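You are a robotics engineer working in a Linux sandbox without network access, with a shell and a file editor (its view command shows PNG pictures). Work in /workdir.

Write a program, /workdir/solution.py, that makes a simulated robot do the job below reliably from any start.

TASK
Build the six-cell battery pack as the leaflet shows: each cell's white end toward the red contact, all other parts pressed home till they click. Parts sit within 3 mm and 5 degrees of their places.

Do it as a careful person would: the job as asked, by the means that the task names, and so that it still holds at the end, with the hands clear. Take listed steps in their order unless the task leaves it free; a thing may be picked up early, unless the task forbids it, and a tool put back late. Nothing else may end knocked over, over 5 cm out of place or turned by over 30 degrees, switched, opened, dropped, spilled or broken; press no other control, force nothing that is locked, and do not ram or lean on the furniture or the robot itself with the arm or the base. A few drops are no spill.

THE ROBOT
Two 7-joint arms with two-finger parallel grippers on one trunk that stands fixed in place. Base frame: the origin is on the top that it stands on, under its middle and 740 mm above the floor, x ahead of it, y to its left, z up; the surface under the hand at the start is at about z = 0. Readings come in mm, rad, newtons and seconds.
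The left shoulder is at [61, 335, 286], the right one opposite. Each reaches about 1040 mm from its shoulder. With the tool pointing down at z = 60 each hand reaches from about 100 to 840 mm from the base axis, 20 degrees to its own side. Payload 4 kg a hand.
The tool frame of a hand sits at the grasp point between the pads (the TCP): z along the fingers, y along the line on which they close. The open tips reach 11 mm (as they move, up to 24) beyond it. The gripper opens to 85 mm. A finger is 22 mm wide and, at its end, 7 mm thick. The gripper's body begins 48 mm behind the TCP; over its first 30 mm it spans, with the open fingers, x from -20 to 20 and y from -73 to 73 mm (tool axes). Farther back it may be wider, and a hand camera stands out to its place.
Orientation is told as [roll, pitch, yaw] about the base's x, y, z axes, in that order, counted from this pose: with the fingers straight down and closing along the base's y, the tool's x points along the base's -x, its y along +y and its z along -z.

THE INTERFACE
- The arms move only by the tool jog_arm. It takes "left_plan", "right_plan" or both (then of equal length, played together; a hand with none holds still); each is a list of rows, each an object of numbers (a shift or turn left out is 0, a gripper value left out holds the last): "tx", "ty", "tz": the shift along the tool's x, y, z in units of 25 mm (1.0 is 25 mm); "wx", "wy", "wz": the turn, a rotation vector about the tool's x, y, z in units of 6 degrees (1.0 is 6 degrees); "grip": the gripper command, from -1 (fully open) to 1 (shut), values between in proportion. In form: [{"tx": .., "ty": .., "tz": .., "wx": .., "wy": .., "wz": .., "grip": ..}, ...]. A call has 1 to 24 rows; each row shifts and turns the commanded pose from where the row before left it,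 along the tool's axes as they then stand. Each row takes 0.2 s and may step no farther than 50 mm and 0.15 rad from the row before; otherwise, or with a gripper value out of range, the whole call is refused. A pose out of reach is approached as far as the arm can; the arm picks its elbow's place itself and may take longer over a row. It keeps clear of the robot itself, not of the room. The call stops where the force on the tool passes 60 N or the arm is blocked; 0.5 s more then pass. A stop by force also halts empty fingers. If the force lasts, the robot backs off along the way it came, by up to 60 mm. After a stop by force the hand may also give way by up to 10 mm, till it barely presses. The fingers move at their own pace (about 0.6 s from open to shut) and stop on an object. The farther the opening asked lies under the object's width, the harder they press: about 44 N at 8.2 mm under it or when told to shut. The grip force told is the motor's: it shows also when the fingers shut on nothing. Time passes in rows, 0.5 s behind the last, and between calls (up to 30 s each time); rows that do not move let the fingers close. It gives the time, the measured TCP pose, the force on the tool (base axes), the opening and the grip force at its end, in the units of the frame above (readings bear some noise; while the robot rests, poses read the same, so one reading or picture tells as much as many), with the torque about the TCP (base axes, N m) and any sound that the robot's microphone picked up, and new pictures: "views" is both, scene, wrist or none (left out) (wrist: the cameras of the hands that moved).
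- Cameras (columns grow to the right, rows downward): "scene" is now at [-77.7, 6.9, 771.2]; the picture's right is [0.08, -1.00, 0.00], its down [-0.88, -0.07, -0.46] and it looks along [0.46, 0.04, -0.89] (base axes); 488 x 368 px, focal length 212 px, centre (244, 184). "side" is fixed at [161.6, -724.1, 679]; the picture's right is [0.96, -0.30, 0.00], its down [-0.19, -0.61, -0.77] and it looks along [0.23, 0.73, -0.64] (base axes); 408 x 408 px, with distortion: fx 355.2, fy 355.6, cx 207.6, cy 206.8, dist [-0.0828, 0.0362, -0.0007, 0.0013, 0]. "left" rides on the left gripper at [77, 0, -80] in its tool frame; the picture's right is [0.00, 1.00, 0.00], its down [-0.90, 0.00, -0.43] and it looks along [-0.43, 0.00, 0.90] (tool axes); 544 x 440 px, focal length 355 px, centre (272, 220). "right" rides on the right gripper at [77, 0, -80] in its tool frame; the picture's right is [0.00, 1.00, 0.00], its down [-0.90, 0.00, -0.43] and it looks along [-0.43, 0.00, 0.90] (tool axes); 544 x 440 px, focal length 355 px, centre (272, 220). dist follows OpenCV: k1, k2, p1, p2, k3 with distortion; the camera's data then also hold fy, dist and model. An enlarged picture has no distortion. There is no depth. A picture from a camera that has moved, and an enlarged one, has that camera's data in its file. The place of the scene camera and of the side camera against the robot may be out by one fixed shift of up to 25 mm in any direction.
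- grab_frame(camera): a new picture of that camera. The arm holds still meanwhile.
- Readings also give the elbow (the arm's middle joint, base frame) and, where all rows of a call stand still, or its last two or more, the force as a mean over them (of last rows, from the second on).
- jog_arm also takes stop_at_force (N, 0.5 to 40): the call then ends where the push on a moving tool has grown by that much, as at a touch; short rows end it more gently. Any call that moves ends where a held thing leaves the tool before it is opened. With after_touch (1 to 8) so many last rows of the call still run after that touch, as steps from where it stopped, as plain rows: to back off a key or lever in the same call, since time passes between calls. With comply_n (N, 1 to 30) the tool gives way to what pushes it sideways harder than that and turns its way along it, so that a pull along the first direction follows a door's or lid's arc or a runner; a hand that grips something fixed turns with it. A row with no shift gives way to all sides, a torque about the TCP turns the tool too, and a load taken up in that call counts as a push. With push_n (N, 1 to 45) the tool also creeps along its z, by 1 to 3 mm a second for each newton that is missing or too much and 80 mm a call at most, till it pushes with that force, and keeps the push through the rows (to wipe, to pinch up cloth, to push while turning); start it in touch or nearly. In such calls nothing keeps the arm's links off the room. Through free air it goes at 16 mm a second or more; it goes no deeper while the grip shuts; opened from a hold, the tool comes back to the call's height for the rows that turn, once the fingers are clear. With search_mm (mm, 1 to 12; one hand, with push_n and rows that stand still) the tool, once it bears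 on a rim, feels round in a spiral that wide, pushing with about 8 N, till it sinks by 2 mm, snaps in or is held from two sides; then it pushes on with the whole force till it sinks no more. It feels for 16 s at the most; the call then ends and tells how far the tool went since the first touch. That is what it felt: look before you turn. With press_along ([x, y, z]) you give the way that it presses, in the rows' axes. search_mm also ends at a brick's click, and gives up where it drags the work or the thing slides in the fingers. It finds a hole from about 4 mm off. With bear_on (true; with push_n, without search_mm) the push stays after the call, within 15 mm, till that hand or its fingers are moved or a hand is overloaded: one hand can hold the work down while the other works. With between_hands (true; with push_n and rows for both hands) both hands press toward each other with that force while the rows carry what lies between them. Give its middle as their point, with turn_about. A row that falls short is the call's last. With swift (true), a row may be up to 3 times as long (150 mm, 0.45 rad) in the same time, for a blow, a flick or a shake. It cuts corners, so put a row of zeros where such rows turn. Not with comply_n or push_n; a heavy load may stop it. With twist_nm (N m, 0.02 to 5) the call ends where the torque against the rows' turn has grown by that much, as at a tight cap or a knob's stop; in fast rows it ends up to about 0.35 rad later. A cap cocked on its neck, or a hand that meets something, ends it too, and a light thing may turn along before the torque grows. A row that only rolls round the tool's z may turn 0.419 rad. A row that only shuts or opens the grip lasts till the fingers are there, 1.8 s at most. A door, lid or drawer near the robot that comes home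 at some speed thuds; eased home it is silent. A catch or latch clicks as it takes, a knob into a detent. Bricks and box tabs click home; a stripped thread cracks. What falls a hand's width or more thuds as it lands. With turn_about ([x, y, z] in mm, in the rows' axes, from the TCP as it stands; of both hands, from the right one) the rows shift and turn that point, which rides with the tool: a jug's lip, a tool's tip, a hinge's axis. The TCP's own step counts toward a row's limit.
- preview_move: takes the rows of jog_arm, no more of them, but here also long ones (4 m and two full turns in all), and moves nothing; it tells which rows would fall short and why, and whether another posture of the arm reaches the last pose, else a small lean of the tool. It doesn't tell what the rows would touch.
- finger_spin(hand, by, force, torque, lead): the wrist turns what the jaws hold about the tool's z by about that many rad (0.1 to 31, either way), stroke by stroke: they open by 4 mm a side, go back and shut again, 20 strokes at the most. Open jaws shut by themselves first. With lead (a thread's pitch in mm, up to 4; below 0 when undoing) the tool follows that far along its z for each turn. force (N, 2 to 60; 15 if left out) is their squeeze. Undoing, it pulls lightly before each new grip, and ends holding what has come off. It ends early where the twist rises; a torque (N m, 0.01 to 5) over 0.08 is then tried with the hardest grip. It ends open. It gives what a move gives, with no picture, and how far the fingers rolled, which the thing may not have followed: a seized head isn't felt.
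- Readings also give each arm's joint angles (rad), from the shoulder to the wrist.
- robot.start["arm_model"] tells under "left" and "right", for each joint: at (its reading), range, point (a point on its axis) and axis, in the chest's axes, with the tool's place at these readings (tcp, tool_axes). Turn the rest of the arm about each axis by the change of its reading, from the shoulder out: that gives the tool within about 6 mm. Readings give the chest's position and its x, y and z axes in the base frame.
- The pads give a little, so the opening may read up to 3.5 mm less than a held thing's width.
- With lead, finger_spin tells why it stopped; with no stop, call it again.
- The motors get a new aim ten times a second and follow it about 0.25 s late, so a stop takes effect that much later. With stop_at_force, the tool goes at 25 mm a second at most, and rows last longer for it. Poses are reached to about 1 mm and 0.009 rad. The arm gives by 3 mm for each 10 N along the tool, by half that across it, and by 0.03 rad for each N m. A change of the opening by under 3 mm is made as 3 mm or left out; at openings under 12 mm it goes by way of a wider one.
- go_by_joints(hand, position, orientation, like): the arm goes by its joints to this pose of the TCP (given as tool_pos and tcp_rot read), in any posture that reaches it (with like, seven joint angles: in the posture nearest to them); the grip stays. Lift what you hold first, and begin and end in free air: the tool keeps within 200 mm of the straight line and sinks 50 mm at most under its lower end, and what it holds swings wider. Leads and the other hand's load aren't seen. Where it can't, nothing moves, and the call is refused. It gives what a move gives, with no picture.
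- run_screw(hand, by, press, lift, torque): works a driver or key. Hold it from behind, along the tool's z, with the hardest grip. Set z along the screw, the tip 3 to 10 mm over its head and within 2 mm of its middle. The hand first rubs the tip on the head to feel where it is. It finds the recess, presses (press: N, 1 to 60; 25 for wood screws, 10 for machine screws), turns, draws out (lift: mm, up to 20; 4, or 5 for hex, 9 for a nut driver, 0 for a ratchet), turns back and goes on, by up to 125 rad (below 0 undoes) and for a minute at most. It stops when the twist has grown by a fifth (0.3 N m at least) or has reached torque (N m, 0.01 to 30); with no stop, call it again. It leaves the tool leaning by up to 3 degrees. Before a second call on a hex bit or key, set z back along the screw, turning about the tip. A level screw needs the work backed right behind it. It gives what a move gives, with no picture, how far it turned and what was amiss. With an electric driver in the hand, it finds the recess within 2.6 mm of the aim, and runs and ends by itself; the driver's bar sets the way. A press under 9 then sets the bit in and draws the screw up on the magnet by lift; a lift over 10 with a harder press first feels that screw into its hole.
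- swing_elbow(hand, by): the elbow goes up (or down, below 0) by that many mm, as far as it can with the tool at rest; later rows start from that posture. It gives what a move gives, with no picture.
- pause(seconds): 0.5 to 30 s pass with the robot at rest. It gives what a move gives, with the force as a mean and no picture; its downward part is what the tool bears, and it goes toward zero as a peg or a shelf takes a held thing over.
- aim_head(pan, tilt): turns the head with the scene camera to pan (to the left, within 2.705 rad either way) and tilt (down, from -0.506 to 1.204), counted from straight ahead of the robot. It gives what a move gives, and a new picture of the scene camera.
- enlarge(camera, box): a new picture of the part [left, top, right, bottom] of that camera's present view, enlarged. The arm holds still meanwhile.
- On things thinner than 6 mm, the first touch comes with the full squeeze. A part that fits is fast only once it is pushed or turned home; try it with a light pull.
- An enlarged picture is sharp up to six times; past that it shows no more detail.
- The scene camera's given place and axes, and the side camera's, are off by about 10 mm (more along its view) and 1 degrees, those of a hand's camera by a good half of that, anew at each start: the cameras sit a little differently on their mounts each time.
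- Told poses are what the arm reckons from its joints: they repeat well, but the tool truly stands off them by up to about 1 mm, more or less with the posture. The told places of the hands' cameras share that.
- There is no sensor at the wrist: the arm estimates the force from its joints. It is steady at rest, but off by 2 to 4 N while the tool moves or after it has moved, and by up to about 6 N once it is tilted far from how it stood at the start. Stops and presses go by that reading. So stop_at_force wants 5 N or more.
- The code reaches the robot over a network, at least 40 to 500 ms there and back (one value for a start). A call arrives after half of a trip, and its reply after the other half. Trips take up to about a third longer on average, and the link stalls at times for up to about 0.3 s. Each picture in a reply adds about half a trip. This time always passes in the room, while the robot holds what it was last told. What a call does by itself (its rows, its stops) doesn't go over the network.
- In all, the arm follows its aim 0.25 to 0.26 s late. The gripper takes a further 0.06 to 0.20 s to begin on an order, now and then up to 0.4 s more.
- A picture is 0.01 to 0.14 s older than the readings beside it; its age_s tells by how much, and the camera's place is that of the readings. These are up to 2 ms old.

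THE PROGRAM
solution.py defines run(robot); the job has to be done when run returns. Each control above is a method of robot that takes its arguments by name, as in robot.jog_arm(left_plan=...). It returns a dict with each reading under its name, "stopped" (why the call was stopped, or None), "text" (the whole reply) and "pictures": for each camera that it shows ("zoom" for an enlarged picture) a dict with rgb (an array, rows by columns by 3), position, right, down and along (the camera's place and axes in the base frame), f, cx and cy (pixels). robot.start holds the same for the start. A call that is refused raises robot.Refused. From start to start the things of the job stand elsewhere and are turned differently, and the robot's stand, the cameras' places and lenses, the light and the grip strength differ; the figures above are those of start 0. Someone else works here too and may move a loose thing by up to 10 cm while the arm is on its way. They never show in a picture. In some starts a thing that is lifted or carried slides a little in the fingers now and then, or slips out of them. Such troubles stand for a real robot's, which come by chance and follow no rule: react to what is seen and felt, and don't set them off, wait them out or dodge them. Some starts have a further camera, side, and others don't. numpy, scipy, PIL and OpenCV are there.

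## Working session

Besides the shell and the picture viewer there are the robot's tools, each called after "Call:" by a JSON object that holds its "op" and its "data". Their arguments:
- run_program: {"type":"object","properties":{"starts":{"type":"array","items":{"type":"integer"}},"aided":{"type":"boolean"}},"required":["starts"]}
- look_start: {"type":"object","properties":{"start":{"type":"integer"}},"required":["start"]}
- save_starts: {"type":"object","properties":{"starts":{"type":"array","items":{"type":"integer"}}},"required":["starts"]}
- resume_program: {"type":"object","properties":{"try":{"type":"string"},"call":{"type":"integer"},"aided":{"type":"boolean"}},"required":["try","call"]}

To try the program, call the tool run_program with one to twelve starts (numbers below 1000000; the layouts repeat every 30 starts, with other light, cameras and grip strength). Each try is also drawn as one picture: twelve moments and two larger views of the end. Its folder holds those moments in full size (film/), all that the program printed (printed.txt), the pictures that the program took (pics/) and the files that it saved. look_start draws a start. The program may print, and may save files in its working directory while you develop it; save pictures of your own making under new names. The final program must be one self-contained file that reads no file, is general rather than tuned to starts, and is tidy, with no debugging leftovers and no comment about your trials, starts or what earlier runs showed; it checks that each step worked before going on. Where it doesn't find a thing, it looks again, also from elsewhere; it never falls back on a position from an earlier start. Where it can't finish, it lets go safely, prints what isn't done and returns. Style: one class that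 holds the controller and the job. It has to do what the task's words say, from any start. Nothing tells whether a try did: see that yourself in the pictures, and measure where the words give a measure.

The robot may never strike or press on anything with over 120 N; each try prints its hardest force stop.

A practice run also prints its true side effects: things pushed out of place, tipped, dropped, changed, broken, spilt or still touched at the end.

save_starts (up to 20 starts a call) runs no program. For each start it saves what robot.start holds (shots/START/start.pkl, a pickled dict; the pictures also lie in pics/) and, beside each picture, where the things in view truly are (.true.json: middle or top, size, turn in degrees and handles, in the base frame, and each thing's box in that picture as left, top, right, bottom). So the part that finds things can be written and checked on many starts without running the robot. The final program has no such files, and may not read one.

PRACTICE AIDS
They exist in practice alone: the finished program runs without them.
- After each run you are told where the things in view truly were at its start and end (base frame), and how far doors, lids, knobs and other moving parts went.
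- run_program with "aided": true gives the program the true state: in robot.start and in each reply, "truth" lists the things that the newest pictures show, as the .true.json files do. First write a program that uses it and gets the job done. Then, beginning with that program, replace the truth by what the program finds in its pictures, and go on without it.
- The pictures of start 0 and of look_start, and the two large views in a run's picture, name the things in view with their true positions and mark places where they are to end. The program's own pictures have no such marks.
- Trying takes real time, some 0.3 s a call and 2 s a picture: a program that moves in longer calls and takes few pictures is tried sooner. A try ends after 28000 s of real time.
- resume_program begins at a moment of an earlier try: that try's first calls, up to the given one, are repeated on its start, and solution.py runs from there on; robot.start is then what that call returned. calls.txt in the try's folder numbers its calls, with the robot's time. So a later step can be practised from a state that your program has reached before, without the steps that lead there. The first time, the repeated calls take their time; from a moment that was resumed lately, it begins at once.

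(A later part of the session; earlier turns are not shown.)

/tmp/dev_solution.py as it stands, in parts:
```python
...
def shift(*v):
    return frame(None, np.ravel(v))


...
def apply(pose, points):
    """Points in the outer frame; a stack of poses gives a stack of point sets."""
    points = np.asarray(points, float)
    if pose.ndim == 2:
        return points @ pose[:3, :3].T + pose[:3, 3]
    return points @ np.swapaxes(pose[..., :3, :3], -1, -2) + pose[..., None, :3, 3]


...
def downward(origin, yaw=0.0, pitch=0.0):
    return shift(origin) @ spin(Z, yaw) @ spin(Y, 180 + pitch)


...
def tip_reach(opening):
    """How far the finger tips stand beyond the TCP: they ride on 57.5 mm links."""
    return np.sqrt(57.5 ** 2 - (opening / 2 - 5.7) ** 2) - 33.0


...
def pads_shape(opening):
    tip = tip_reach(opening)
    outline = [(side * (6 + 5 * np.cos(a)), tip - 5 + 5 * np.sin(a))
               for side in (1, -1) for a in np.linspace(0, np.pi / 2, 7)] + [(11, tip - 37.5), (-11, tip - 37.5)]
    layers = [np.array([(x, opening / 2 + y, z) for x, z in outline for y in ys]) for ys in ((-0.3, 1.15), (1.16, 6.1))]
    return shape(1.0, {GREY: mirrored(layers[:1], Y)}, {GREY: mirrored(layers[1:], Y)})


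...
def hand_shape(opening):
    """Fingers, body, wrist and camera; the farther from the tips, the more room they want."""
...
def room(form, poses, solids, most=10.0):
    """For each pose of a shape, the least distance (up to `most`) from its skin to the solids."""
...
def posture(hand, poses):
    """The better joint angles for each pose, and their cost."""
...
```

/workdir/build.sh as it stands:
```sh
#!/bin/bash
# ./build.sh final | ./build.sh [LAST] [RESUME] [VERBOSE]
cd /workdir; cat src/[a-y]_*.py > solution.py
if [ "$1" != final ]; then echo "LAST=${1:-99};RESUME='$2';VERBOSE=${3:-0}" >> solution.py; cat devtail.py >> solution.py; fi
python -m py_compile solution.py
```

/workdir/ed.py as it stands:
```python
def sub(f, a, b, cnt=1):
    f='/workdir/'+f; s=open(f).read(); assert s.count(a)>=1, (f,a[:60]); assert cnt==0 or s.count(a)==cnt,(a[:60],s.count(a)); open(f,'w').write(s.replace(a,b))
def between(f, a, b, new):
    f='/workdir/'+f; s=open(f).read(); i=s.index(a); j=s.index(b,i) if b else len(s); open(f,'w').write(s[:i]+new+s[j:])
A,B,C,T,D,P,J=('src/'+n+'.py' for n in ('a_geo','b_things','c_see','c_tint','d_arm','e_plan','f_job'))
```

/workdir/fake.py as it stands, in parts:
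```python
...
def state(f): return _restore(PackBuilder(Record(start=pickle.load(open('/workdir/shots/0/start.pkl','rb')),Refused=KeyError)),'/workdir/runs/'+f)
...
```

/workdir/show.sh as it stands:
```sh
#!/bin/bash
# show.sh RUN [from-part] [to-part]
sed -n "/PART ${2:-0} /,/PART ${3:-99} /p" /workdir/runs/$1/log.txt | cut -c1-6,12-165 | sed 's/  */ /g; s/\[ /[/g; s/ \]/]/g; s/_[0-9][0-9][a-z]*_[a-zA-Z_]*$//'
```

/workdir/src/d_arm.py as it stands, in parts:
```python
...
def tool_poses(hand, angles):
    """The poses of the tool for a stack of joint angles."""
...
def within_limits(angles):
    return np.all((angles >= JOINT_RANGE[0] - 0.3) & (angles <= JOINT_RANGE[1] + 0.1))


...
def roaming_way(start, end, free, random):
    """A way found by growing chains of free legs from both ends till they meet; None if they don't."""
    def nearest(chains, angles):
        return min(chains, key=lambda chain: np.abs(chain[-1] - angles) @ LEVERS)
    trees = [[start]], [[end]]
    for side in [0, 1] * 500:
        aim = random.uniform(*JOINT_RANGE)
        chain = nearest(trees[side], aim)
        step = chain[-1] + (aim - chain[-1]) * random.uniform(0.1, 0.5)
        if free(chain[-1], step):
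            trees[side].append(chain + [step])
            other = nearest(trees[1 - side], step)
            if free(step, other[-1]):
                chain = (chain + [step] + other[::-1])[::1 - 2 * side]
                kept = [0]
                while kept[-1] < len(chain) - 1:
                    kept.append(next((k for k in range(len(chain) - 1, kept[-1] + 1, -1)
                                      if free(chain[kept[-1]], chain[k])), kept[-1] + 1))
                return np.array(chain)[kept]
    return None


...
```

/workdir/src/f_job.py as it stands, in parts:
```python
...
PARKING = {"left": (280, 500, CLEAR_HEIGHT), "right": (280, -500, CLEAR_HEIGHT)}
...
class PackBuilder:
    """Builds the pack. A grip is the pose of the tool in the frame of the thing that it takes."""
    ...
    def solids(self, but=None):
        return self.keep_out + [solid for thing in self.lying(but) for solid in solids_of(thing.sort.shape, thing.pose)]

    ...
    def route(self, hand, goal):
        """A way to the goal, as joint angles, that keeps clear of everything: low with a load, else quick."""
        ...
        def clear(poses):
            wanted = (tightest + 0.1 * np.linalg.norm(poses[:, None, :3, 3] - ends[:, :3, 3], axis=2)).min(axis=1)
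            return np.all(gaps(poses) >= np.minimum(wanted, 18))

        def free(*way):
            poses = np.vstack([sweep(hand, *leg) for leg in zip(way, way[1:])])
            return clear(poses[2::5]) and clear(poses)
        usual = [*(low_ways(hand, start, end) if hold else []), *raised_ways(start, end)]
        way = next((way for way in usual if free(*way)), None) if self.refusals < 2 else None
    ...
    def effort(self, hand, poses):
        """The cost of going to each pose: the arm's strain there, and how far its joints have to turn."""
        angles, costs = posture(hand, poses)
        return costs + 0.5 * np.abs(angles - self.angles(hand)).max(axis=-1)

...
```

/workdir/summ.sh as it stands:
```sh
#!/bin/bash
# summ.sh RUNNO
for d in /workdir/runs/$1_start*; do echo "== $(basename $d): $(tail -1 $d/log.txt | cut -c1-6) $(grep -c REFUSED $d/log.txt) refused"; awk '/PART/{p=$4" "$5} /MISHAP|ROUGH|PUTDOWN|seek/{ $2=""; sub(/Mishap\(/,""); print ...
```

```bash
cd /workdir && cat > t1.py <<'E'
from fake import *
np.set_printoptions(precision=2,suppress=True,linewidth=160)
s=state('024_start16/mishap085.pkl');h='left';G=PackBuilder.route.__globals__
r0=G['roaming_way'];L=[]
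def rw(a,b,free,r):
    def f(x,y): v=free(x,y);L.append((v,x,y));return v
    return r0(a,b,f,r)
G['roaming_way']=rw
poses=np.array([downward(PARKING[h],y) for y in range(0,360,20)]);goal=poses[np.argmin(s.effort(h,poses))]
t=time.time()
try: s.route(h,goal)
except Mishap: pass
print(time.time()-t,len(L),sum(l[0] for l in L))
for l in [l for l in L if l[0]][:6]: print(l)
print(posture(h,goal)[0],room(hand_shape(26.),goal,s.solids(),40))
E
python t1.py
```

```text
1.9116950035095215 1191 191
(np.True_, array([-0.66, -0.06, -0.  ,  1.88,  0.  ,  1.33,  2.05]), array([-0.44,  0.03,  0.  ,  1.99,  0.28,  1.15,  1.81]))
(np.True_, array([-0.66, -0.06, -0.  ,  1.88,  0.  ,  1.33,  2.05]), array([-0.66, -0.  ,  0.  ,  1.92, -0.27,  1.28,  1.9 ]))
(np.True_, array([-0.66, -0.06, -0.  ,  1.88,  0.  ,  1.33,  2.05]), array([-0.71,  0.02,  0.  ,  1.88,  0.31,  1.01,  2.05]))
(np.True_, array([-0.71,  0.02,  0.  ,  1.88,  0.31,  1.01,  2.05]), array([-0.69,  0.03,  0.  ,  1.78,  0.34,  0.94,  2.12]))
(np.True_, array([-0.69,  0.03,  0.  ,  1.78,  0.34,  0.94,  2.12]), array([-0.81,  0.26,  0.  ,  1.65,  0.99,  0.99,  1.54]))
(np.True_, array([-0.66, -0.06, -0.  ,  1.88,  0.  ,  1.33,  2.05]), array([-0.53, -0.07,  0.  ,  1.85, -0.08,  1.41,  2.11]))
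[-0.66 -0.06 -0.    1.88  0.    1.33  2.05] [40.]
```

```bash
cd /workdir && cat > e1.py <<'E'
from ed import *
sub(D,'''        step = chain[-1] + (aim - chain[-1]) * random.uniform(0.1, 0.5)
        if free(chain[-1], step):''','''        step = chain[-1] + (aim - chain[-1]) * random.uniform(0, 0.5) + random.normal(size=7) * (1, 1, 0, 1, 2, 2, 0) / 6
        if within_limits(step) and free(chain[-1], step):''')
sub(D,'[0, 1] * 500','[0, 1] * 1500')
E
python e1.py && ./build.sh final && cat > t1.py <<'E'
from fake import *
np.set_printoptions(precision=2,suppress=True,linewidth=160)
s=state('024_start16/mishap085.pkl');h='left'
poses=np.array([downward(PARKING[h],y) for y in range(0,360,20)]);goal=poses[np.argmin(s.effort(h,poses))]
for k in range(6):
    t=time.time();w=s.route(h,goal);print(round(time.time()-t,1),len(w),tool_poses(h,w)[:,:3,3].round().tolist())
for lean in (-18,0,18):
    P=downward(5*Z,0,lean)@shift(6*np.sign(lean),0,5-tip_reach(0));c=apply(P,pads_shape(0).corners);print(lean,c[c[:,2].argmin()])
E
python t1.py
```

```text
0.6 4 [[402.0, 173.0, 212.0], [569.0, 277.0, 340.0], [263.0, 139.0, 325.0], [281.0, 499.0, 320.0]]
0.6 6 [[394.0, 277.0, 133.0], [343.0, 182.0, 368.0], [413.0, 115.0, 762.0], [358.0, 494.0, 1160.0], [51.0, 844.0, 736.0], [281.0, 499.0, 320.0]]
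0.7 6 [[401.0, 249.0, 138.0], [432.0, 317.0, 79.0], [683.0, 253.0, 462.0], [463.0, 223.0, 482.0], [334.0, 313.0, 456.0], [281.0, 499.0, 320.0]]
0.6 6 [[340.0, 164.0, 242.0], [242.0, 9.0, 278.0], [271.0, -239.0, 576.0], [408.0, 304.0, 163.0], [224.0, 374.0, 281.0], [281.0, 499.0, 320.0]]
1.3 3 [[214.0, 524.0, 75.0], [59.0, 571.0, 426.0], [281.0, 499.0, 320.0]]
0.4 5 [[390.0, 246.0, 159.0], [585.0, 118.0, 518.0], [236.0, 393.0, 236.0], [330.0, 598.0, 373.0], [281.0, 499.0, 320.0]]
-18 [0.26 1.15 0.01]
0 [-6.    1.15  0.  ]
18 [-0.26  1.15  0.01]
```

```bash
cd /workdir && cat > e1.py <<'E'
from ed import *
sub(J,'''            return clear(poses[2::5]) and clear(poses)
''','''            return np.abs(poses[:, 1:3, 3]).max() < 640 and clear(poses[2::5]) and clear(poses)
''')
E
python e1.py && ./build.sh final && (python fake.py 0 5 9 13 & python fake.py 16 18 21 22; wait)
```

```text
0 |br r19/0 l52/45 |br r52/9 l5/45 |br l52/6 r5/45 |br l52/3 r5/45 |ce l18/15 |ce r18/0 |ce r18/0 |ce l18/0 |ce l18/15 |ce l18/15 |bo l28/8 r8/45 |sw r19/11 l19/37 |fu l19/9 r19/37 |li l60/0 |pi r5/5 l13/45 |pi l5/1 r13/37 heights [ 73.  83. 114. 255.] 1838 sim 1132 cpu 36
16 |br r52/0 l5/44 |br l52/9 r5/37 |br r52/4 l5/45 |br r52/6 l5/45 |ce r18/0 |ce r18/0 |ce r18/0 |ce r18/0 |ce r18/0 |ce r18/15 |bo l28/0 |sw r19/0 l19/45 |fu l19/0 DOWN l19/0 r19/45 |li l60/0 |pi l5/8 r13/37 |pi l5/11 r13/44 heights [ 68.  80.  85. 130.] 1688 sim 1055 cpu 46
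18 |br r19/2 l52/44 |br l19/0 r52/45 |br r52/4 l5/30 |br l52/10 r5/45 |ce l18/0 |ce r18/0 |ce l18/0 |ce l18/0 |ce l18/0 |ce l18/15 |bo r28/0 |sw l19/5 r19/44 |fu r19/0 l19/45 |li r60/0 |pi r5/14 l13/52 |pi l5/6 r13/45 heights [ 77.  91. 137. 317.] 1835 sim 1047 cpu 32
5 |br r19/5 l52/45 |br r52/0 l5/45 |br l52/6 r5/45 |br r52/3 l5/45 |ce l18/0 |ce r18/0 |ce l18/14 |ce l18/0 |ce r18/0 |ce r18/0 |bo r28/0 |sw l19/1 DOWN l19/4 r19/37 |fu r19/6 DOWN r19/0 l19/44 |li l60/0 |pi r5/4 l13/37 |pi l5/0 r13/67 heights [ 78.  93. 148. 335.] 2088 sim 1151 cpu 43
9 |br l19/0 r52/44 |br l19/3 r52/45 |br r52/0 l5/45 |br l52/8 r5/30 |ce l18/0 |ce l18/0 |ce l18/0 |ce l18/0 |ce l18/0 |ce l18/0 |bo r28/0 |sw r19/6 l19/37 |fu r19/6 l19/45 |li r60/0 |pi r5/2 l13/37 |pi l5/3 r13/37 heights [ 76.  83.  89. 104.] 1813 sim 1045 cpu 35
21 |br r19/4 l52/45 |br r52/6 l5/82 |br l52/11 r5/37 |br r52/7 l5/44 |ce l18/15 |ce l18/0 |ce r18/0 |ce l18/15 |ce l18/15 |ce l18/0 |bo l28/1 r8/37 |sw l19/7 r19/44 |fu l19/0 r19/45 |li r60/0 |pi l13/46 |pi l5/7 r13/45 heights [ 77.  87. 130. 309.] 1952 sim 1038 cpu 44
13 |br l19/0 r52/44 |br l52/0 r5/44 |br r52/9 l5/37 |br l19/3 r5/45 |ce r18/0 |ce l18/0 |ce l18/15 |ce r18/0 |ce l18/0 |ce l18/0 |bo r28/4 l8/37 |sw l19/0 DOWN r19/10 l19/45 |fu r19/5 l19/45 |li l60/0 |pi r5/5 l13/22 |pi l5/15 r13/59 heights [ 82. 100. 161. 417.] 2136 sim 1141 cpu 50
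22 |br r52/10 l5/44 |br r19/7 l52/45 |br r52/3 l5/44 |br l52/2 r5/52 |ce l18/15 |ce r18/0 |ce l18/15 |ce r18/0 |ce r18/0 |ce r18/0 |bo l28/0 r8/37 |sw r19/10 l19/44 |fu r19/4 l19/44 |li r60/0 |pi l5/8 r13/29 |pi r13/22 DOWN r5/5 l13/22 heights [ 83. 138. 235. 373.] 2152 sim 1069 cpu 50
```

```bash
cd /workdir && ./build.sh
```

```text
(no output)
```

Call:
{"op": "run_program", "data": {"starts": [16,9,13,18,21,22]}}

```text
start 16: the program ran to its end; ended at 1611 s after 763 calls; force stops 0; side effects: none; picture: runs/026_start16/film.png
truly, at the start (base frame, mm): lithium cell middle [247.0, 289.0, 17.0], turned -69.0 degrees; lithium cell middle [292.0, 306.0, 17.0], turned 111.0 degrees; lithium cell middle [337.0, 323.0, 17.0], turned -69.0 degrees; lithium cell middle [279.0, 203.0, 17.0], turned 111.0 degrees; lithium cell middle [324.0, 220.0, 17.0], turned 111.0 degrees; lithium cell middle [369.0, 237.0, 17.0], turned -69.0 degrees; blue contact bridge middle [360.0, -74.0, 8.0], turned 180.0 degrees; red contact bridge middle [489.0, 20.0, 3.0], turned 14.0 degrees; white contact bridge middle [370.0, -206.0, 3.0], turned -88.0 degrees; white contact bridge middle [530.0, -241.0, 3.0], turned -83.0 degrees; protection board middle [533.0, -47.0, 21.0], turned -89.0 degrees; yellow fuse middle [494.0, -82.0, 3.0], turned -44.0 degrees; white thermal switch middle [557.0, -368.0, 3.0], turned 157.0 degrees; battery lid middle [199.0, -17.0, 7.0], turned -48.0 degrees; locking pin middle [263.0, -256.0, 7.0], turned -41.0 degrees; locking pin middle [306.0, -179.0, 7.0], turned 19.0 degrees
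truly, at the end (base frame, mm): lithium cell middle [437.0, 37.0, 22.0], turned -90.0 degrees; lithium cell middle [437.0, -36.0, 22.0], turned -90.0 degrees; lithium cell middle [402.0, 36.0, 22.0], turned -90.0 degrees; lithium cell middle [402.0, -36.0, 22.0], turned -90.0 degrees; lithium cell middle [402.0, -107.0, 22.0], turned -90.0 degrees; lithium cell middle [436.0, -107.0, 22.0], turned -90.0 degrees; blue contact bridge middle [419.0, 73.0, 23.0], turned -90.0 degrees; red contact bridge middle [419.0, -143.0, 23.0], turned -90.0 degrees; white contact bridge middle [419.0, -71.0, 23.0], turned 90.0 degrees; white contact bridge middle [419.0, 1.0, 23.0], turned 91.0 degrees; protection board middle [419.0, -35.0, 31.0], turned 90.0 degrees; yellow fuse middle [419.0, -155.0, 23.0], turned 90.0 degrees; white thermal switch middle [419.0, 84.0, 23.0], turned 90.0 degrees; battery lid middle [419.0, -35.0, 29.0], turned -90.0 degrees; locking pin middle [419.0, 96.0, 34.0], turned -134.0 degrees; locking pin middle [419.0, -166.0, 34.0], turned 74.0 degrees
16 placed; red bridge: the fingers did not get hold of it; red bridge: the fingers did not get hold of it; lid: it caught on the rim of its seat; lid: it caught on the rim of its seat; pin: the fingers did not get hold of it; pin: the fingers did not get hold of it; The pack is built. real 1282

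start 9: the program ran to its end; ended at 1252 s after 645 calls; force stops 0; side effects: none; picture: runs/026_start9/film.png
truly, at the start (base frame, mm): lithium cell middle [392.0, 365.0, 17.0], turned -91.0 degrees; lithium cell middle [440.0, 364.0, 17.0], turned 89.0 degrees; lithium cell middle [488.0, 363.0, 17.0], turned -91.0 degrees; lithium cell middle [390.0, 273.0, 17.0], turned 89.0 degrees; lithium cell middle [438.0, 272.0, 17.0], turned 89.0 degrees; lithium cell middle [486.0, 271.0, 17.0], turned -91.0 degrees; blue contact bridge middle [284.0, -223.0, 3.0], turned 164.0 degrees; red contact bridge middle [199.0, -284.0, 3.0], turned -37.0 degrees; white contact bridge middle [362.0, -112.0, 7.0], turned -173.0 degrees; white contact bridge middle [628.0, -246.0, 3.0], turned -80.0 degrees; protection board middle [517.0, 87.0, 21.0], turned -94.0 degrees; yellow fuse middle [568.0, -304.0, 3.0], turned 13.0 degrees; white thermal switch middle [207.0, 69.0, 3.0], turned 22.0 degrees; battery lid middle [300.0, 15.0, 7.0], turned -88.0 degrees; locking pin middle [512.0, -160.0, 7.0], turned 38.0 degrees; locking pin middle [518.0, -227.0, 7.0], turned -40.0 degrees
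truly, at the end (base frame, mm): lithium cell middle [402.0, -58.0, 22.0], turned -90.0 degrees; lithium cell middle [402.0, 14.0, 22.0], turned -90.0 degrees; lithium cell middle [402.0, 86.0, 22.0], turned -90.0 degrees; lithium cell middle [437.0, -57.0, 22.0], turned -90.0 degrees; lithium cell middle [436.0, 15.0, 22.0], turned -90.0 degrees; lithium cell middle [436.0, 86.0, 22.0], turned -90.0 degrees; blue contact bridge middle [419.0, 122.0, 23.0], turned -90.0 degrees; red contact bridge middle [419.0, -94.0, 23.0], turned 90.0 degrees; white contact bridge middle [419.0, 50.0, 23.0], turned 91.0 degrees; white contact bridge middle [419.0, -22.0, 23.0], turned 91.0 degrees; protection board middle [419.0, 14.0, 31.0], turned -90.0 degrees; yellow fuse middle [419.0, -105.0, 23.0], turned -90.0 degrees; white thermal switch middle [419.0, 134.0, 23.0], turned -90.0 degrees; battery lid middle [419.0, 14.0, 29.0], turned -90.0 degrees; locking pin middle [419.0, 145.0, 34.0], turned -67.0 degrees; locking pin middle [419.0, -117.0, 34.0], turned -38.0 degrees
16 placed; The pack is built. real 987

start 13: the program ran to its end; ended at 908 s after 380 calls; force stops 0; side effects: none; picture: runs/026_start13/film.png
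truly, at the start (base frame, mm): lithium cell middle [356.0, 320.0, 17.0], turned -102.0 degrees; lithium cell middle [403.0, 309.0, 17.0], turned 78.0 degrees; lithium cell middle [450.0, 299.0, 17.0], turned -102.0 degrees; lithium cell middle [336.0, 230.0, 17.0], turned 78.0 degrees; lithium cell middle [383.0, 220.0, 17.0], turned 78.0 degrees; lithium cell middle [430.0, 209.0, 17.0], turned -102.0 degrees; blue contact bridge middle [163.0, -235.0, 3.0], turned -13.0 degrees; red contact bridge middle [136.0, -58.0, 3.0], turned 50.0 degrees; white contact bridge middle [266.0, -371.0, 3.0], turned -177.0 degrees; white contact bridge middle [184.0, -341.0, 3.0], turned 93.0 degrees; protection board middle [507.0, -9.0, 4.0], turned 90.0 degrees; yellow fuse middle [451.0, -224.0, 3.0], turned 68.0 degrees; white thermal switch middle [445.0, -69.0, 9.0], turned 170.0 degrees; battery lid middle [255.0, -42.0, 7.0], turned -89.0 degrees; locking pin middle [138.0, -114.0, 7.0], turned 51.0 degrees; locking pin middle [500.0, -284.0, 7.0], turned 37.0 degrees
truly, at the end (base frame, mm): lithium cell middle [356.0, 320.0, 17.0], turned -102.0 degrees; lithium cell middle [403.0, 309.0, 17.0], turned 78.0 degrees; lithium cell middle [450.0, 299.0, 17.0], turned -102.0 degrees; lithium cell middle [336.0, 230.0, 17.0], turned 78.0 degrees; lithium cell middle [383.0, 220.0, 17.0], turned 78.0 degrees; lithium cell middle [430.0, 209.0, 17.0], turned -102.0 degrees; blue contact bridge middle [370.0, 74.0, 23.0], turned 90.0 degrees; red contact bridge middle [369.0, -142.0, 23.0], turned 90.0 degrees; white contact bridge middle [369.0, -70.0, 23.0], turned -89.0 degrees; white contact bridge middle [264.0, 155.0, 3.0], turned 60.0 degrees; protection board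 middle [507.0, -9.0, 4.0], turned 90.0 degrees; yellow fuse middle [451.0, -224.0, 3.0], turned 68.0 degrees; white thermal switch middle [445.0, -69.0, 9.0], turned 170.0 degrees; battery lid middle [255.0, -42.0, 7.0], turned -89.0 degrees; locking pin middle [138.0, -114.0, 7.0], turned 51.0 degrees; locking pin middle [500.0, -284.0, 7.0], turned 37.0 degrees
2 placed; white bridge: it slipped out of the fingers; white bridge: it found no way there; nothing moved; white bridge: it found no way there; nothing moved; white bridge: it found no way there; nothing moved; white bridge: it found no way there; nothing moved; white bridge: it found no way there; nothing moved; white bridge: it found no way there; nothing moved; white bridge: it found no way there; nothing moved; white bridge: it caught on the rim of its seat; white bridge: it caught on the rim of its seat; Not done: white bridge, white bridge, cell, cell, cell, cell, cell, cell, board, thermal switch real 670

start 18: the program ran to its end; ended at 1755 s after 826 calls; force stops 0; side effects: none; picture: runs/026_start18/film.png
truly, at the start (base frame, mm): lithium cell middle [333.0, 379.0, 17.0], turned -93.0 degrees; lithium cell middle [381.0, 376.0, 17.0], turned 87.0 degrees; lithium cell middle [429.0, 374.0, 17.0], turned -93.0 degrees; lithium cell middle [329.0, 287.0, 17.0], turned 87.0 degrees; lithium cell middle [377.0, 284.0, 17.0], turned 87.0 degrees; lithium cell middle [424.0, 282.0, 17.0], turned -93.0 degrees; blue contact bridge middle [414.0, -176.0, 3.0], turned -114.0 degrees; red contact bridge middle [542.0, -324.0, 3.0], turned 134.0 degrees; white contact bridge middle [379.0, 2.0, 7.0], turned 11.0 degrees; white contact bridge middle [50.0, -86.0, 3.0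], turned -120.0 degrees; protection board middle [441.0, 28.0, 21.0], turned -92.0 degrees; yellow fuse middle [478.0, -275.0, 3.0], turned -90.0 degrees; white thermal switch middle [235.0, -147.0, 3.0], turned 22.0 degrees; battery lid middle [203.0, 46.0, 7.0], turned -85.0 degrees; locking pin middle [432.0, -327.0, 7.0], turned 91.0 degrees; battery leaflet middle [579.0, 15.0, 133.0], turned -90.0 degrees
truly, at the end (base frame, mm): lithium cell middle [302.0, 87.0, 22.0], turned -90.0 degrees; lithium cell middle [302.0, -58.0, 22.0], turned -90.0 degrees; lithium cell middle [303.0, 15.0, 22.0], turned -90.0 degrees; lithium cell middle [337.0, 14.0, 22.0], turned -90.0 degrees; lithium cell middle [337.0, -57.0, 22.0], turned -90.0 degrees; lithium cell middle [337.0, 86.0, 22.0], turned -90.0 degrees; blue contact bridge middle [319.0, 123.0, 23.0], turned -90.0 degrees; red contact bridge middle [320.0, -93.0, 23.0], turned 90.0 degrees; white contact bridge middle [320.0, -21.0, 23.0], turned 90.0 degrees; white contact bridge middle [320.0, 51.0, 23.0], turned -90.0 degrees; protection board middle [320.0, 15.0, 31.0], turned 90.0 degrees; yellow fuse middle [320.0, -105.0, 23.0], turned 90.0 degrees; white thermal switch middle [319.0, 134.0, 23.0], turned -90.0 degrees; battery lid middle [320.0, 15.0, 29.0], turned -90.0 degrees; locking pin middle [319.0, 146.0, 34.0], turned -49.0 degrees; locking pin middle [320.0, -116.0, 34.0], turned -34.0 degrees
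16 placed; white bridge: the fingers did not get hold of it; white bridge: the fingers did not get hold of it; cell: it did not go home; cell: it did not go home; cell: it did not go home; cell: it caught on the rim of its seat; cell: it did not go home; The pack is built. real 1316

start 21: the program ran to its end; ended at 1363 s after 676 calls; force stops 0; side effects: none; picture: runs/026_start21/film.png
truly, at the start (base frame, mm): lithium cell middle [262.0, 361.0, 17.0], turned -59.0 degrees; lithium cell middle [303.0, 386.0, 17.0], turned 121.0 degrees; lithium cell middle [344.0, 411.0, 17.0], turned -59.0 degrees; lithium cell middle [310.0, 282.0, 17.0], turned 121.0 degrees; lithium cell middle [351.0, 307.0, 17.0], turned 121.0 degrees; lithium cell middle [392.0, 332.0, 17.0], turned -59.0 degrees; blue contact bridge middle [535.0, -36.0, 8.0], turned 4.0 degrees; red contact bridge middle [523.0, -175.0, 3.0], turned 68.0 degrees; white contact bridge middle [332.0, 56.0, 3.0], turned 35.0 degrees; white contact bridge middle [262.0, -306.0, 3.0], turned -96.0 degrees; protection board middle [506.0, 187.0, 13.0], turned -96.0 degrees; yellow fuse middle [294.0, -133.0, 3.0], turned 164.0 degrees; white thermal switch middle [260.0, -8.0, 3.0], turned -18.0 degrees; battery lid middle [168.0, 69.0, 7.0], turned -104.0 degrees; locking pin middle [298.0, -53.0, 7.0], turned 55.0 degrees; locking pin middle [342.0, -31.0, 7.0], turned -106.0 degrees
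truly, at the end (base frame, mm): lithium cell middle [402.0, 64.0, 22.0], turned -90.0 degrees; lithium cell middle [402.0, -7.0, 22.0], turned -90.0 degrees; lithium cell middle [402.0, 136.0, 22.0], turned -90.0 degrees; lithium cell middle [437.0, 65.0, 22.0], turned -90.0 degrees; lithium cell middle [437.0, -8.0, 22.0], turned -90.0 degrees; lithium cell middle [437.0, 136.0, 22.0], turned -90.0 degrees; blue contact bridge middle [419.0, 173.0, 23.0], turned -90.0 degrees; red contact bridge middle [419.0, -43.0, 23.0], turned 90.0 degrees; white contact bridge middle [419.0, 101.0, 23.0], turned 90.0 degrees; white contact bridge middle [419.0, 29.0, 23.0], turned 89.0 degrees; protection board middle [419.0, 65.0, 31.0], turned 90.0 degrees; yellow fuse middle [419.0, -55.0, 23.0], turned 90.0 degrees; white thermal switch middle [419.0, 184.0, 23.0], turned -90.0 degrees; battery lid middle [419.0, 65.0, 29.0], turned -90.0 degrees; locking pin middle [419.0, -66.0, 34.0], turned 1.0 degrees; locking pin middle [419.0, 196.0, 34.0], turned -51.0 degrees
16 placed; pin: the fingers did not get hold of it; The pack is built. real 1090

start 22: the program ran to its end; ended at 1779 s after 925 calls; force stops 0; side effects: none; picture: runs/026_start22/film.png
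truly, at the start (base frame, mm): lithium cell middle [260.0, 305.0, 17.0], turned -83.0 degrees; lithium cell middle [308.0, 311.0, 17.0], turned 97.0 degrees; lithium cell middle [355.0, 318.0, 17.0], turned -83.0 degrees; lithium cell middle [272.0, 214.0, 17.0], turned 97.0 degrees; lithium cell middle [320.0, 220.0, 17.0], turned 97.0 degrees; lithium cell middle [367.0, 226.0, 17.0], turned -83.0 degrees; blue contact bridge middle [465.0, -171.0, 10.0], turned -90.0 degrees; red contact bridge middle [313.0, -415.0, 3.0], turned 87.0 degrees; white contact bridge middle [175.0, -333.0, 3.0], turned 143.0 degrees; white contact bridge middle [524.0, -346.0, 3.0], turned -14.0 degrees; protection board middle [445.0, 63.0, 8.0], turned -94.0 degrees; yellow fuse middle [505.0, -21.0, 3.0], turned -92.0 degrees; white thermal switch middle [582.0, -334.0, 3.0], turned -82.0 degrees; battery lid middle [238.0, 7.0, 7.0], turned -113.0 degrees; locking pin middle [212.0, -404.0, 7.0], turned -172.0 degrees; locking pin middle [242.0, -188.0, 7.0], turned -107.0 degrees
truly, at the end (base frame, mm): lithium cell middle [353.0, -108.0, 22.0], turned -90.0 degrees; lithium cell middle [387.0, -108.0, 22.0], turned -90.0 degrees; lithium cell middle [387.0, 37.0, 22.0], turned -90.0 degrees; lithium cell middle [353.0, 36.0, 22.0], turned -90.0 degrees; lithium cell middle [353.0, -35.0, 22.0], turned -90.0 degrees; lithium cell middle [387.0, -36.0, 22.0], turned -90.0 degrees; blue contact bridge middle [370.0, 72.0, 23.0], turned 90.0 degrees; red contact bridge middle [370.0, -144.0, 23.0], turned -90.0 degrees; white contact bridge middle [370.0, 0.0, 23.0], turned -89.0 degrees; white contact bridge middle [370.0, -72.0, 23.0], turned 89.0 degrees; protection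 board middle [370.0, -36.0, 31.0], turned 90.0 degrees; yellow fuse middle [370.0, -155.0, 23.0], turned -90.0 degrees; white thermal switch middle [370.0, 84.0, 23.0], turned 90.0 degrees; battery lid middle [370.0, -36.0, 29.0], turned -90.0 degrees; locking pin middle [370.0, 95.0, 34.0], turned 76.0 degrees; locking pin middle [370.0, -167.0, 34.0], turned -38.0 degrees
16 placed; board: it did not go home; yellow fuse: it did not go home; yellow fuse: it did not go home; yellow fuse: it did not go home; The pack is built. real 1398
```

```bash
cd /workdir && ./summ.sh 026 12
```

```text
== 026_start13:  881.9 35 refused
 2 white 378.1 MISHAP 19 'it slipped out of the fingers')
 2 white 459.1 seek 0 [ 183.6 -340.2 2.9 64.2 67. -68. ] o020_02bri_seek
 2 white 491.4 MISHAP 22 Refused('it found no way there; nothing moved')
 2 white 531.6 MISHAP 24 Refused('it found no way there; nothing moved')
 2 white 566.1 MISHAP 26 Refused('it found no way there; nothing moved')
 2 white 598.3 MISHAP 28 Refused('it found no way there; nothing moved')
 2 white 626.9 MISHAP 30 Refused('it found no way there; nothing moved')
 2 white 658.3 MISHAP 32 Refused('it found no way there; nothing moved')
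 2 white 688.1 MISHAP 34 Refused('it found no way there; nothing moved')
 2 white 778.5 MISHAP 41 'it caught on the rim of its seat')
 2 white 802.5 MISHAP 43 'it caught on the rim of its seat')
 2 white 802.5 PUTDOWN right
== 026_start16: 1606.0 1 refused
 0 red 136.0 MISHAP 5 'the fingers did not get hold of it')
 0 red 168.1 MISHAP 7 'the fingers did not get hold of it')
 0 red 168.1 PUTDOWN right
 1 blue 289.8 ROUGH left w 55.0 cost 8.1 tilt 0 tip [2.9 0.5 0.7] appr [0.96 0.17 
 1 blue 307.6 PUTDOWN left
 12 yellow 1114.3 PUTDOWN left
 13 lid 1264.0 MISHAP 98 'it caught on the rim of its seat')
 13 lid 1292.2 MISHAP 100 'it caught on the rim of its seat')
 13 lid 1292.2 PUTDOWN left
 14 pin 1386.0 MISHAP 107 'the fingers did not get hold of it')
 14 pin 1427.1 MISHAP 110 'the fingers did not get hold of it')
== 026_start18: 1749.2 7 refused
 0 red 128.1 seek 1 [ 621.2 -330.7 1.9 -105.1 36.2 107.8] o002_00bri_seek
 3 white 482.0 MISHAP 23 'the fingers did not get hold of it')
 3 white 504.5 MISHAP 26 'the fingers did not get hold of it')
 5 cell 726.6 MISHAP 45 'it did not go home')
 5 cell 782.2 MISHAP 52 'it did not go home')
 5 cell 838.9 MISHAP 59 'it did not go home')
 5 cell 888.4 MISHAP 64 'it caught on the rim of its seat')
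 5 cell 908.4 MISHAP 69 'it did not go home')
== 026_start21: 1358.6 1 refused
 14 pin 1143.5 MISHAP 87 'the fingers did not get hold of it')
 14 pin 1173.4 seek 1 [ 237.7 -110.5 7.2 89.5 35.6 -95.6] o089_14pin_seek
== 026_start22: 1773.8 15 refused
 3 white 362.6 seek 1 [ 175.4 -332.3 4. -29.9 -94.9 -28.7] o019_03bri_seek
 3 white 447.6 seek 2 [-99.4 229.5 33.6 19.8 88.8 -88.3] o020_03bri_seek
 3 white 453.9 seek 3 [-93.5 35.6 37.6 -25.9 97.7 125.3] o021_03bri_seek
 3 white 453.9 seek 4 [ 175.7 -332.8 4.4 27.7 74.7 -28.3] o022_03bri_seek
 10 board 1017.1 MISHAP 75 'it did not go home')
 12 yellow 1220.6 PUTDOWN left
 12 yellow 1332.6 MISHAP 99 'it did not go home')
 12 yellow 1393.7 MISHAP 107 'it did not go home')
 12 yellow 1457.2 MISHAP 115 'it did not go home')
== 026_start9: 1247.0 0 refused
```

```bash
cd /workdir && grep bench runs/026_start13/log.txt | cut -c1-700; ./show.sh 026_start13 2 3 | grep -v " go " | cut -c1-150 | awk '!/REFUSED/||c++<6' | head -50
```

```text
  71.2   94 bench [('tray', [369.0, -35.0, -0.0]), ('rail', [461.0, -467.0, 0.0]), ('leaflet', [630.0, -35.0, 0.0]), ('lid', [255.0, -42.0, 0.0]), ('cell', [335.0, 230.0, 17.0]), ('cell', [402.0, 311.0, 17.0]), ('cell', [355.0, 320.0, 17.0]), ('cell', [429.0, 209.0, 17.0]), ('cell', [382.0, 220.0, 17.0]), ('cell', [449.0, 300.0, 17.0]), ('contact block', [355.0, -315.0, 0.0]), ('cell rack', [391.0, 265.0, 0.0]), ('board holder', [469.0, -28.0, 0.0]), ('board', [494.0, -8.0, 1.0]), ('red bridge', [136.0, -59.0, 3.0]), ('blue bridge', [163.0, -235.0, 3.0]), ('white bridge', [266.0, -371.0, 4.0]), ('white bridge', [-105.0, 232.0, 26.0]), ('yellow fuse', [450.0, -223.0, 3.0]), ('thermal switch',
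 284.5 PART 2 white bridge
 294.6 relate [1.1 -0.6 -0.]
 294.6 locate True [266.5 -371.7 2.7 125.9 3. -125.9] moved [1.5 178.3] sup 0.85 like 0.68 o013
 294.6 PICK right w 52.4 cost 3.9 tilt 15 tip [-0.8 0. 1.1] appr [0.97 0. 0.26]
 301.5 refit r [-0.8 0.7 -0.1] [0. -0.1 -0.1] (83 83 50) o014
 307.1 shut r 52.3
 309.3 hold r w 52.5 slide 0.0 moved [-0.3 -0.4 -0.2] [-0. 0.5 -0.1] (86 86 70) o015
 309.3 HANDOVER from right w 5.4 cost 1.8 tip [0. 0. 1.7] at [320. 160. 80.]
 333.5 refit l [-0.1 -0.3 0.4] [0.3 0.4 -0.9] (95 95 78) o016
 339.8 shut l 5.1
 351.9 hold l w 5.0 slide 0.0 moved [-0.6 0.3 -0.5] [-0.3 -0.3 0.5] (81 81 83) o017
 351.9 INSERT left
 374.2 sight l [0.8 0.5 -1.2] [0.1 -0.1 0.] (86 86 86) o018
 378.1 MISHAP 19 Mishap('it slipped out of the fingers') 
 378.1 cmd l [370.2, -70.0, 57.2] F [-1.2, -0.3, -0.7] w 0.0 stopped (left hand): the held thing left the tool; the comma
 459.1 seek 0 [183.6 -340.2 2.9 64.2 67. -68.] o020
 473.3 locate True [183.5 -341. 2.7 -71.3 67.9 71.3] moved [0.7 179.4] sup 0.87 like 0.70 o021
 473.3 PICK left w 52.4 cost 2.2 tilt 0 tip [1.9 0. 1.2] appr [1. 0. 0.]
 484.6 REFUSED go_by_joints [183. -340. 62.] [1.4 1.1 0. 0.7 0. 1.3 0.1]
 486.7 REFUSED go_by_joints [183. -340. 62.] [1.4 1.1 0. 0.7 0. 1.3 0.1]
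 488.4 REFUSED go_by_joints [183. -340. 62.] [1.4 1.1 0. 0.7 0. 1.3 0.1]
 489.9 REFUSED go_by_joints [183. -340. 62.] [1.4 1.1 0. 0.7 0. 1.3 0.1]
 491.4 REFUSED go_by_joints [183. -340. 62.] [1.4 1.1 0. 0.7 0. 1.3 0.1]
 491.4 MISHAP 22 Refused('it found no way there; nothing moved') 
 512.1 locate True [183.9 -340.9 2.7 -71.4 67.9 71.4] moved [0.4 0.] sup 0.88 like 0.70 o023
 512.1 PICK left w 52.4 cost 5.6 tilt 0 tip [1.9 0. 2.4] appr [1. 0. 0.]
 520.6 REFUSED go_by_joints [184. -339. 62.] [1.4 1.1 0. 0.8 0. 1.3 0.1]
 531.6 MISHAP 24 Refused('it found no way there; nothing moved') 
 546.5 locate True [183.8 -340.2 2.7 -71.4 67.9 71.4] moved [0.7 0.] sup 0.90 like 0.68 o025
 546.5 PICK left w 52.4 cost 2.5 tilt 0 tip [1.9 0. 1.2] appr [1. 0. 0.]
 566.1 MISHAP 26 Refused('it found no way there; nothing moved') 
 578.6 locate True [183.7 -340.8 2.7 -71.3 67.9 71.3] moved [0.5 0.] sup 0.87 like 0.69 o027
 578.6 PICK left w 52.4 cost 4.1 tilt 0 tip [1.9 0. 1.2] appr [1. 0. 0.]
 598.3 MISHAP 28 Refused('it found no way there; nothing moved') 
 612.5 locate True [183.5 -340.7 2.7 -71.3 67.9 71.3] moved [0.2 0.] sup 0.89 like 0.70 o029
 612.5 PICK left w 52.4 cost 5.2 tilt 0 tip [1.9 0. 0.] appr [1. 0. 0.]
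 626.9 MISHAP 30 Refused('it found no way there; nothing moved') 
 641.1 locate True [183.6 -340.4 2.7 -71.4 67.9 71.4] moved [0.3 0.] sup 0.87 like 0.69 o031
 641.1 PICK left w 52.4 cost 6.4 tilt 0 tip [1.9 0. 4.8] appr [1. 0. 0.]
 658.3 MISHAP 32 Refused('it found no way there; nothing moved') 
 679.8 locate True [184. -340.5 2.7 -71.3 67.9 71.3] moved [0.4 0.] sup 0.91 like 0.67 o033
 679.8 PICK left w 52.4 cost 4.0 tilt 0 tip [1.9 0. 0.] appr [1. 0. 0.]
 688.1 MISHAP 34 Refused('it found no way there; nothing moved') 
 701.5 locate True [183.8 -340.5 2.7 -71.3 67.9 71.3] moved [0.2 0.] sup 0.90 like 0.69 o035
 701.5 PICK left w 19.0 cost 2.5 tilt 0 tip [1.9 0. 0.] appr [1. 0. 0.]
 710.9 refit l [-0.3 -0.2 -0.] [-0. -0.1 -0.] (92 92 60) o036
 716.0 shut l 18.7
 718.4 hold l w 18.5 slide 0.0 moved [0.4 0.3 0.3] [0.2 0.2 -0.] (89 89 57) o037
 718.4 HANDOVER from left w 52.4 cost 4.9 tip [-0. 0. 2.5] at [280. -160. 80.]
 737.4 refit r [-0.6 0.2 0.8] [0.2 0.1 0.7] (79 82 47) o038
```

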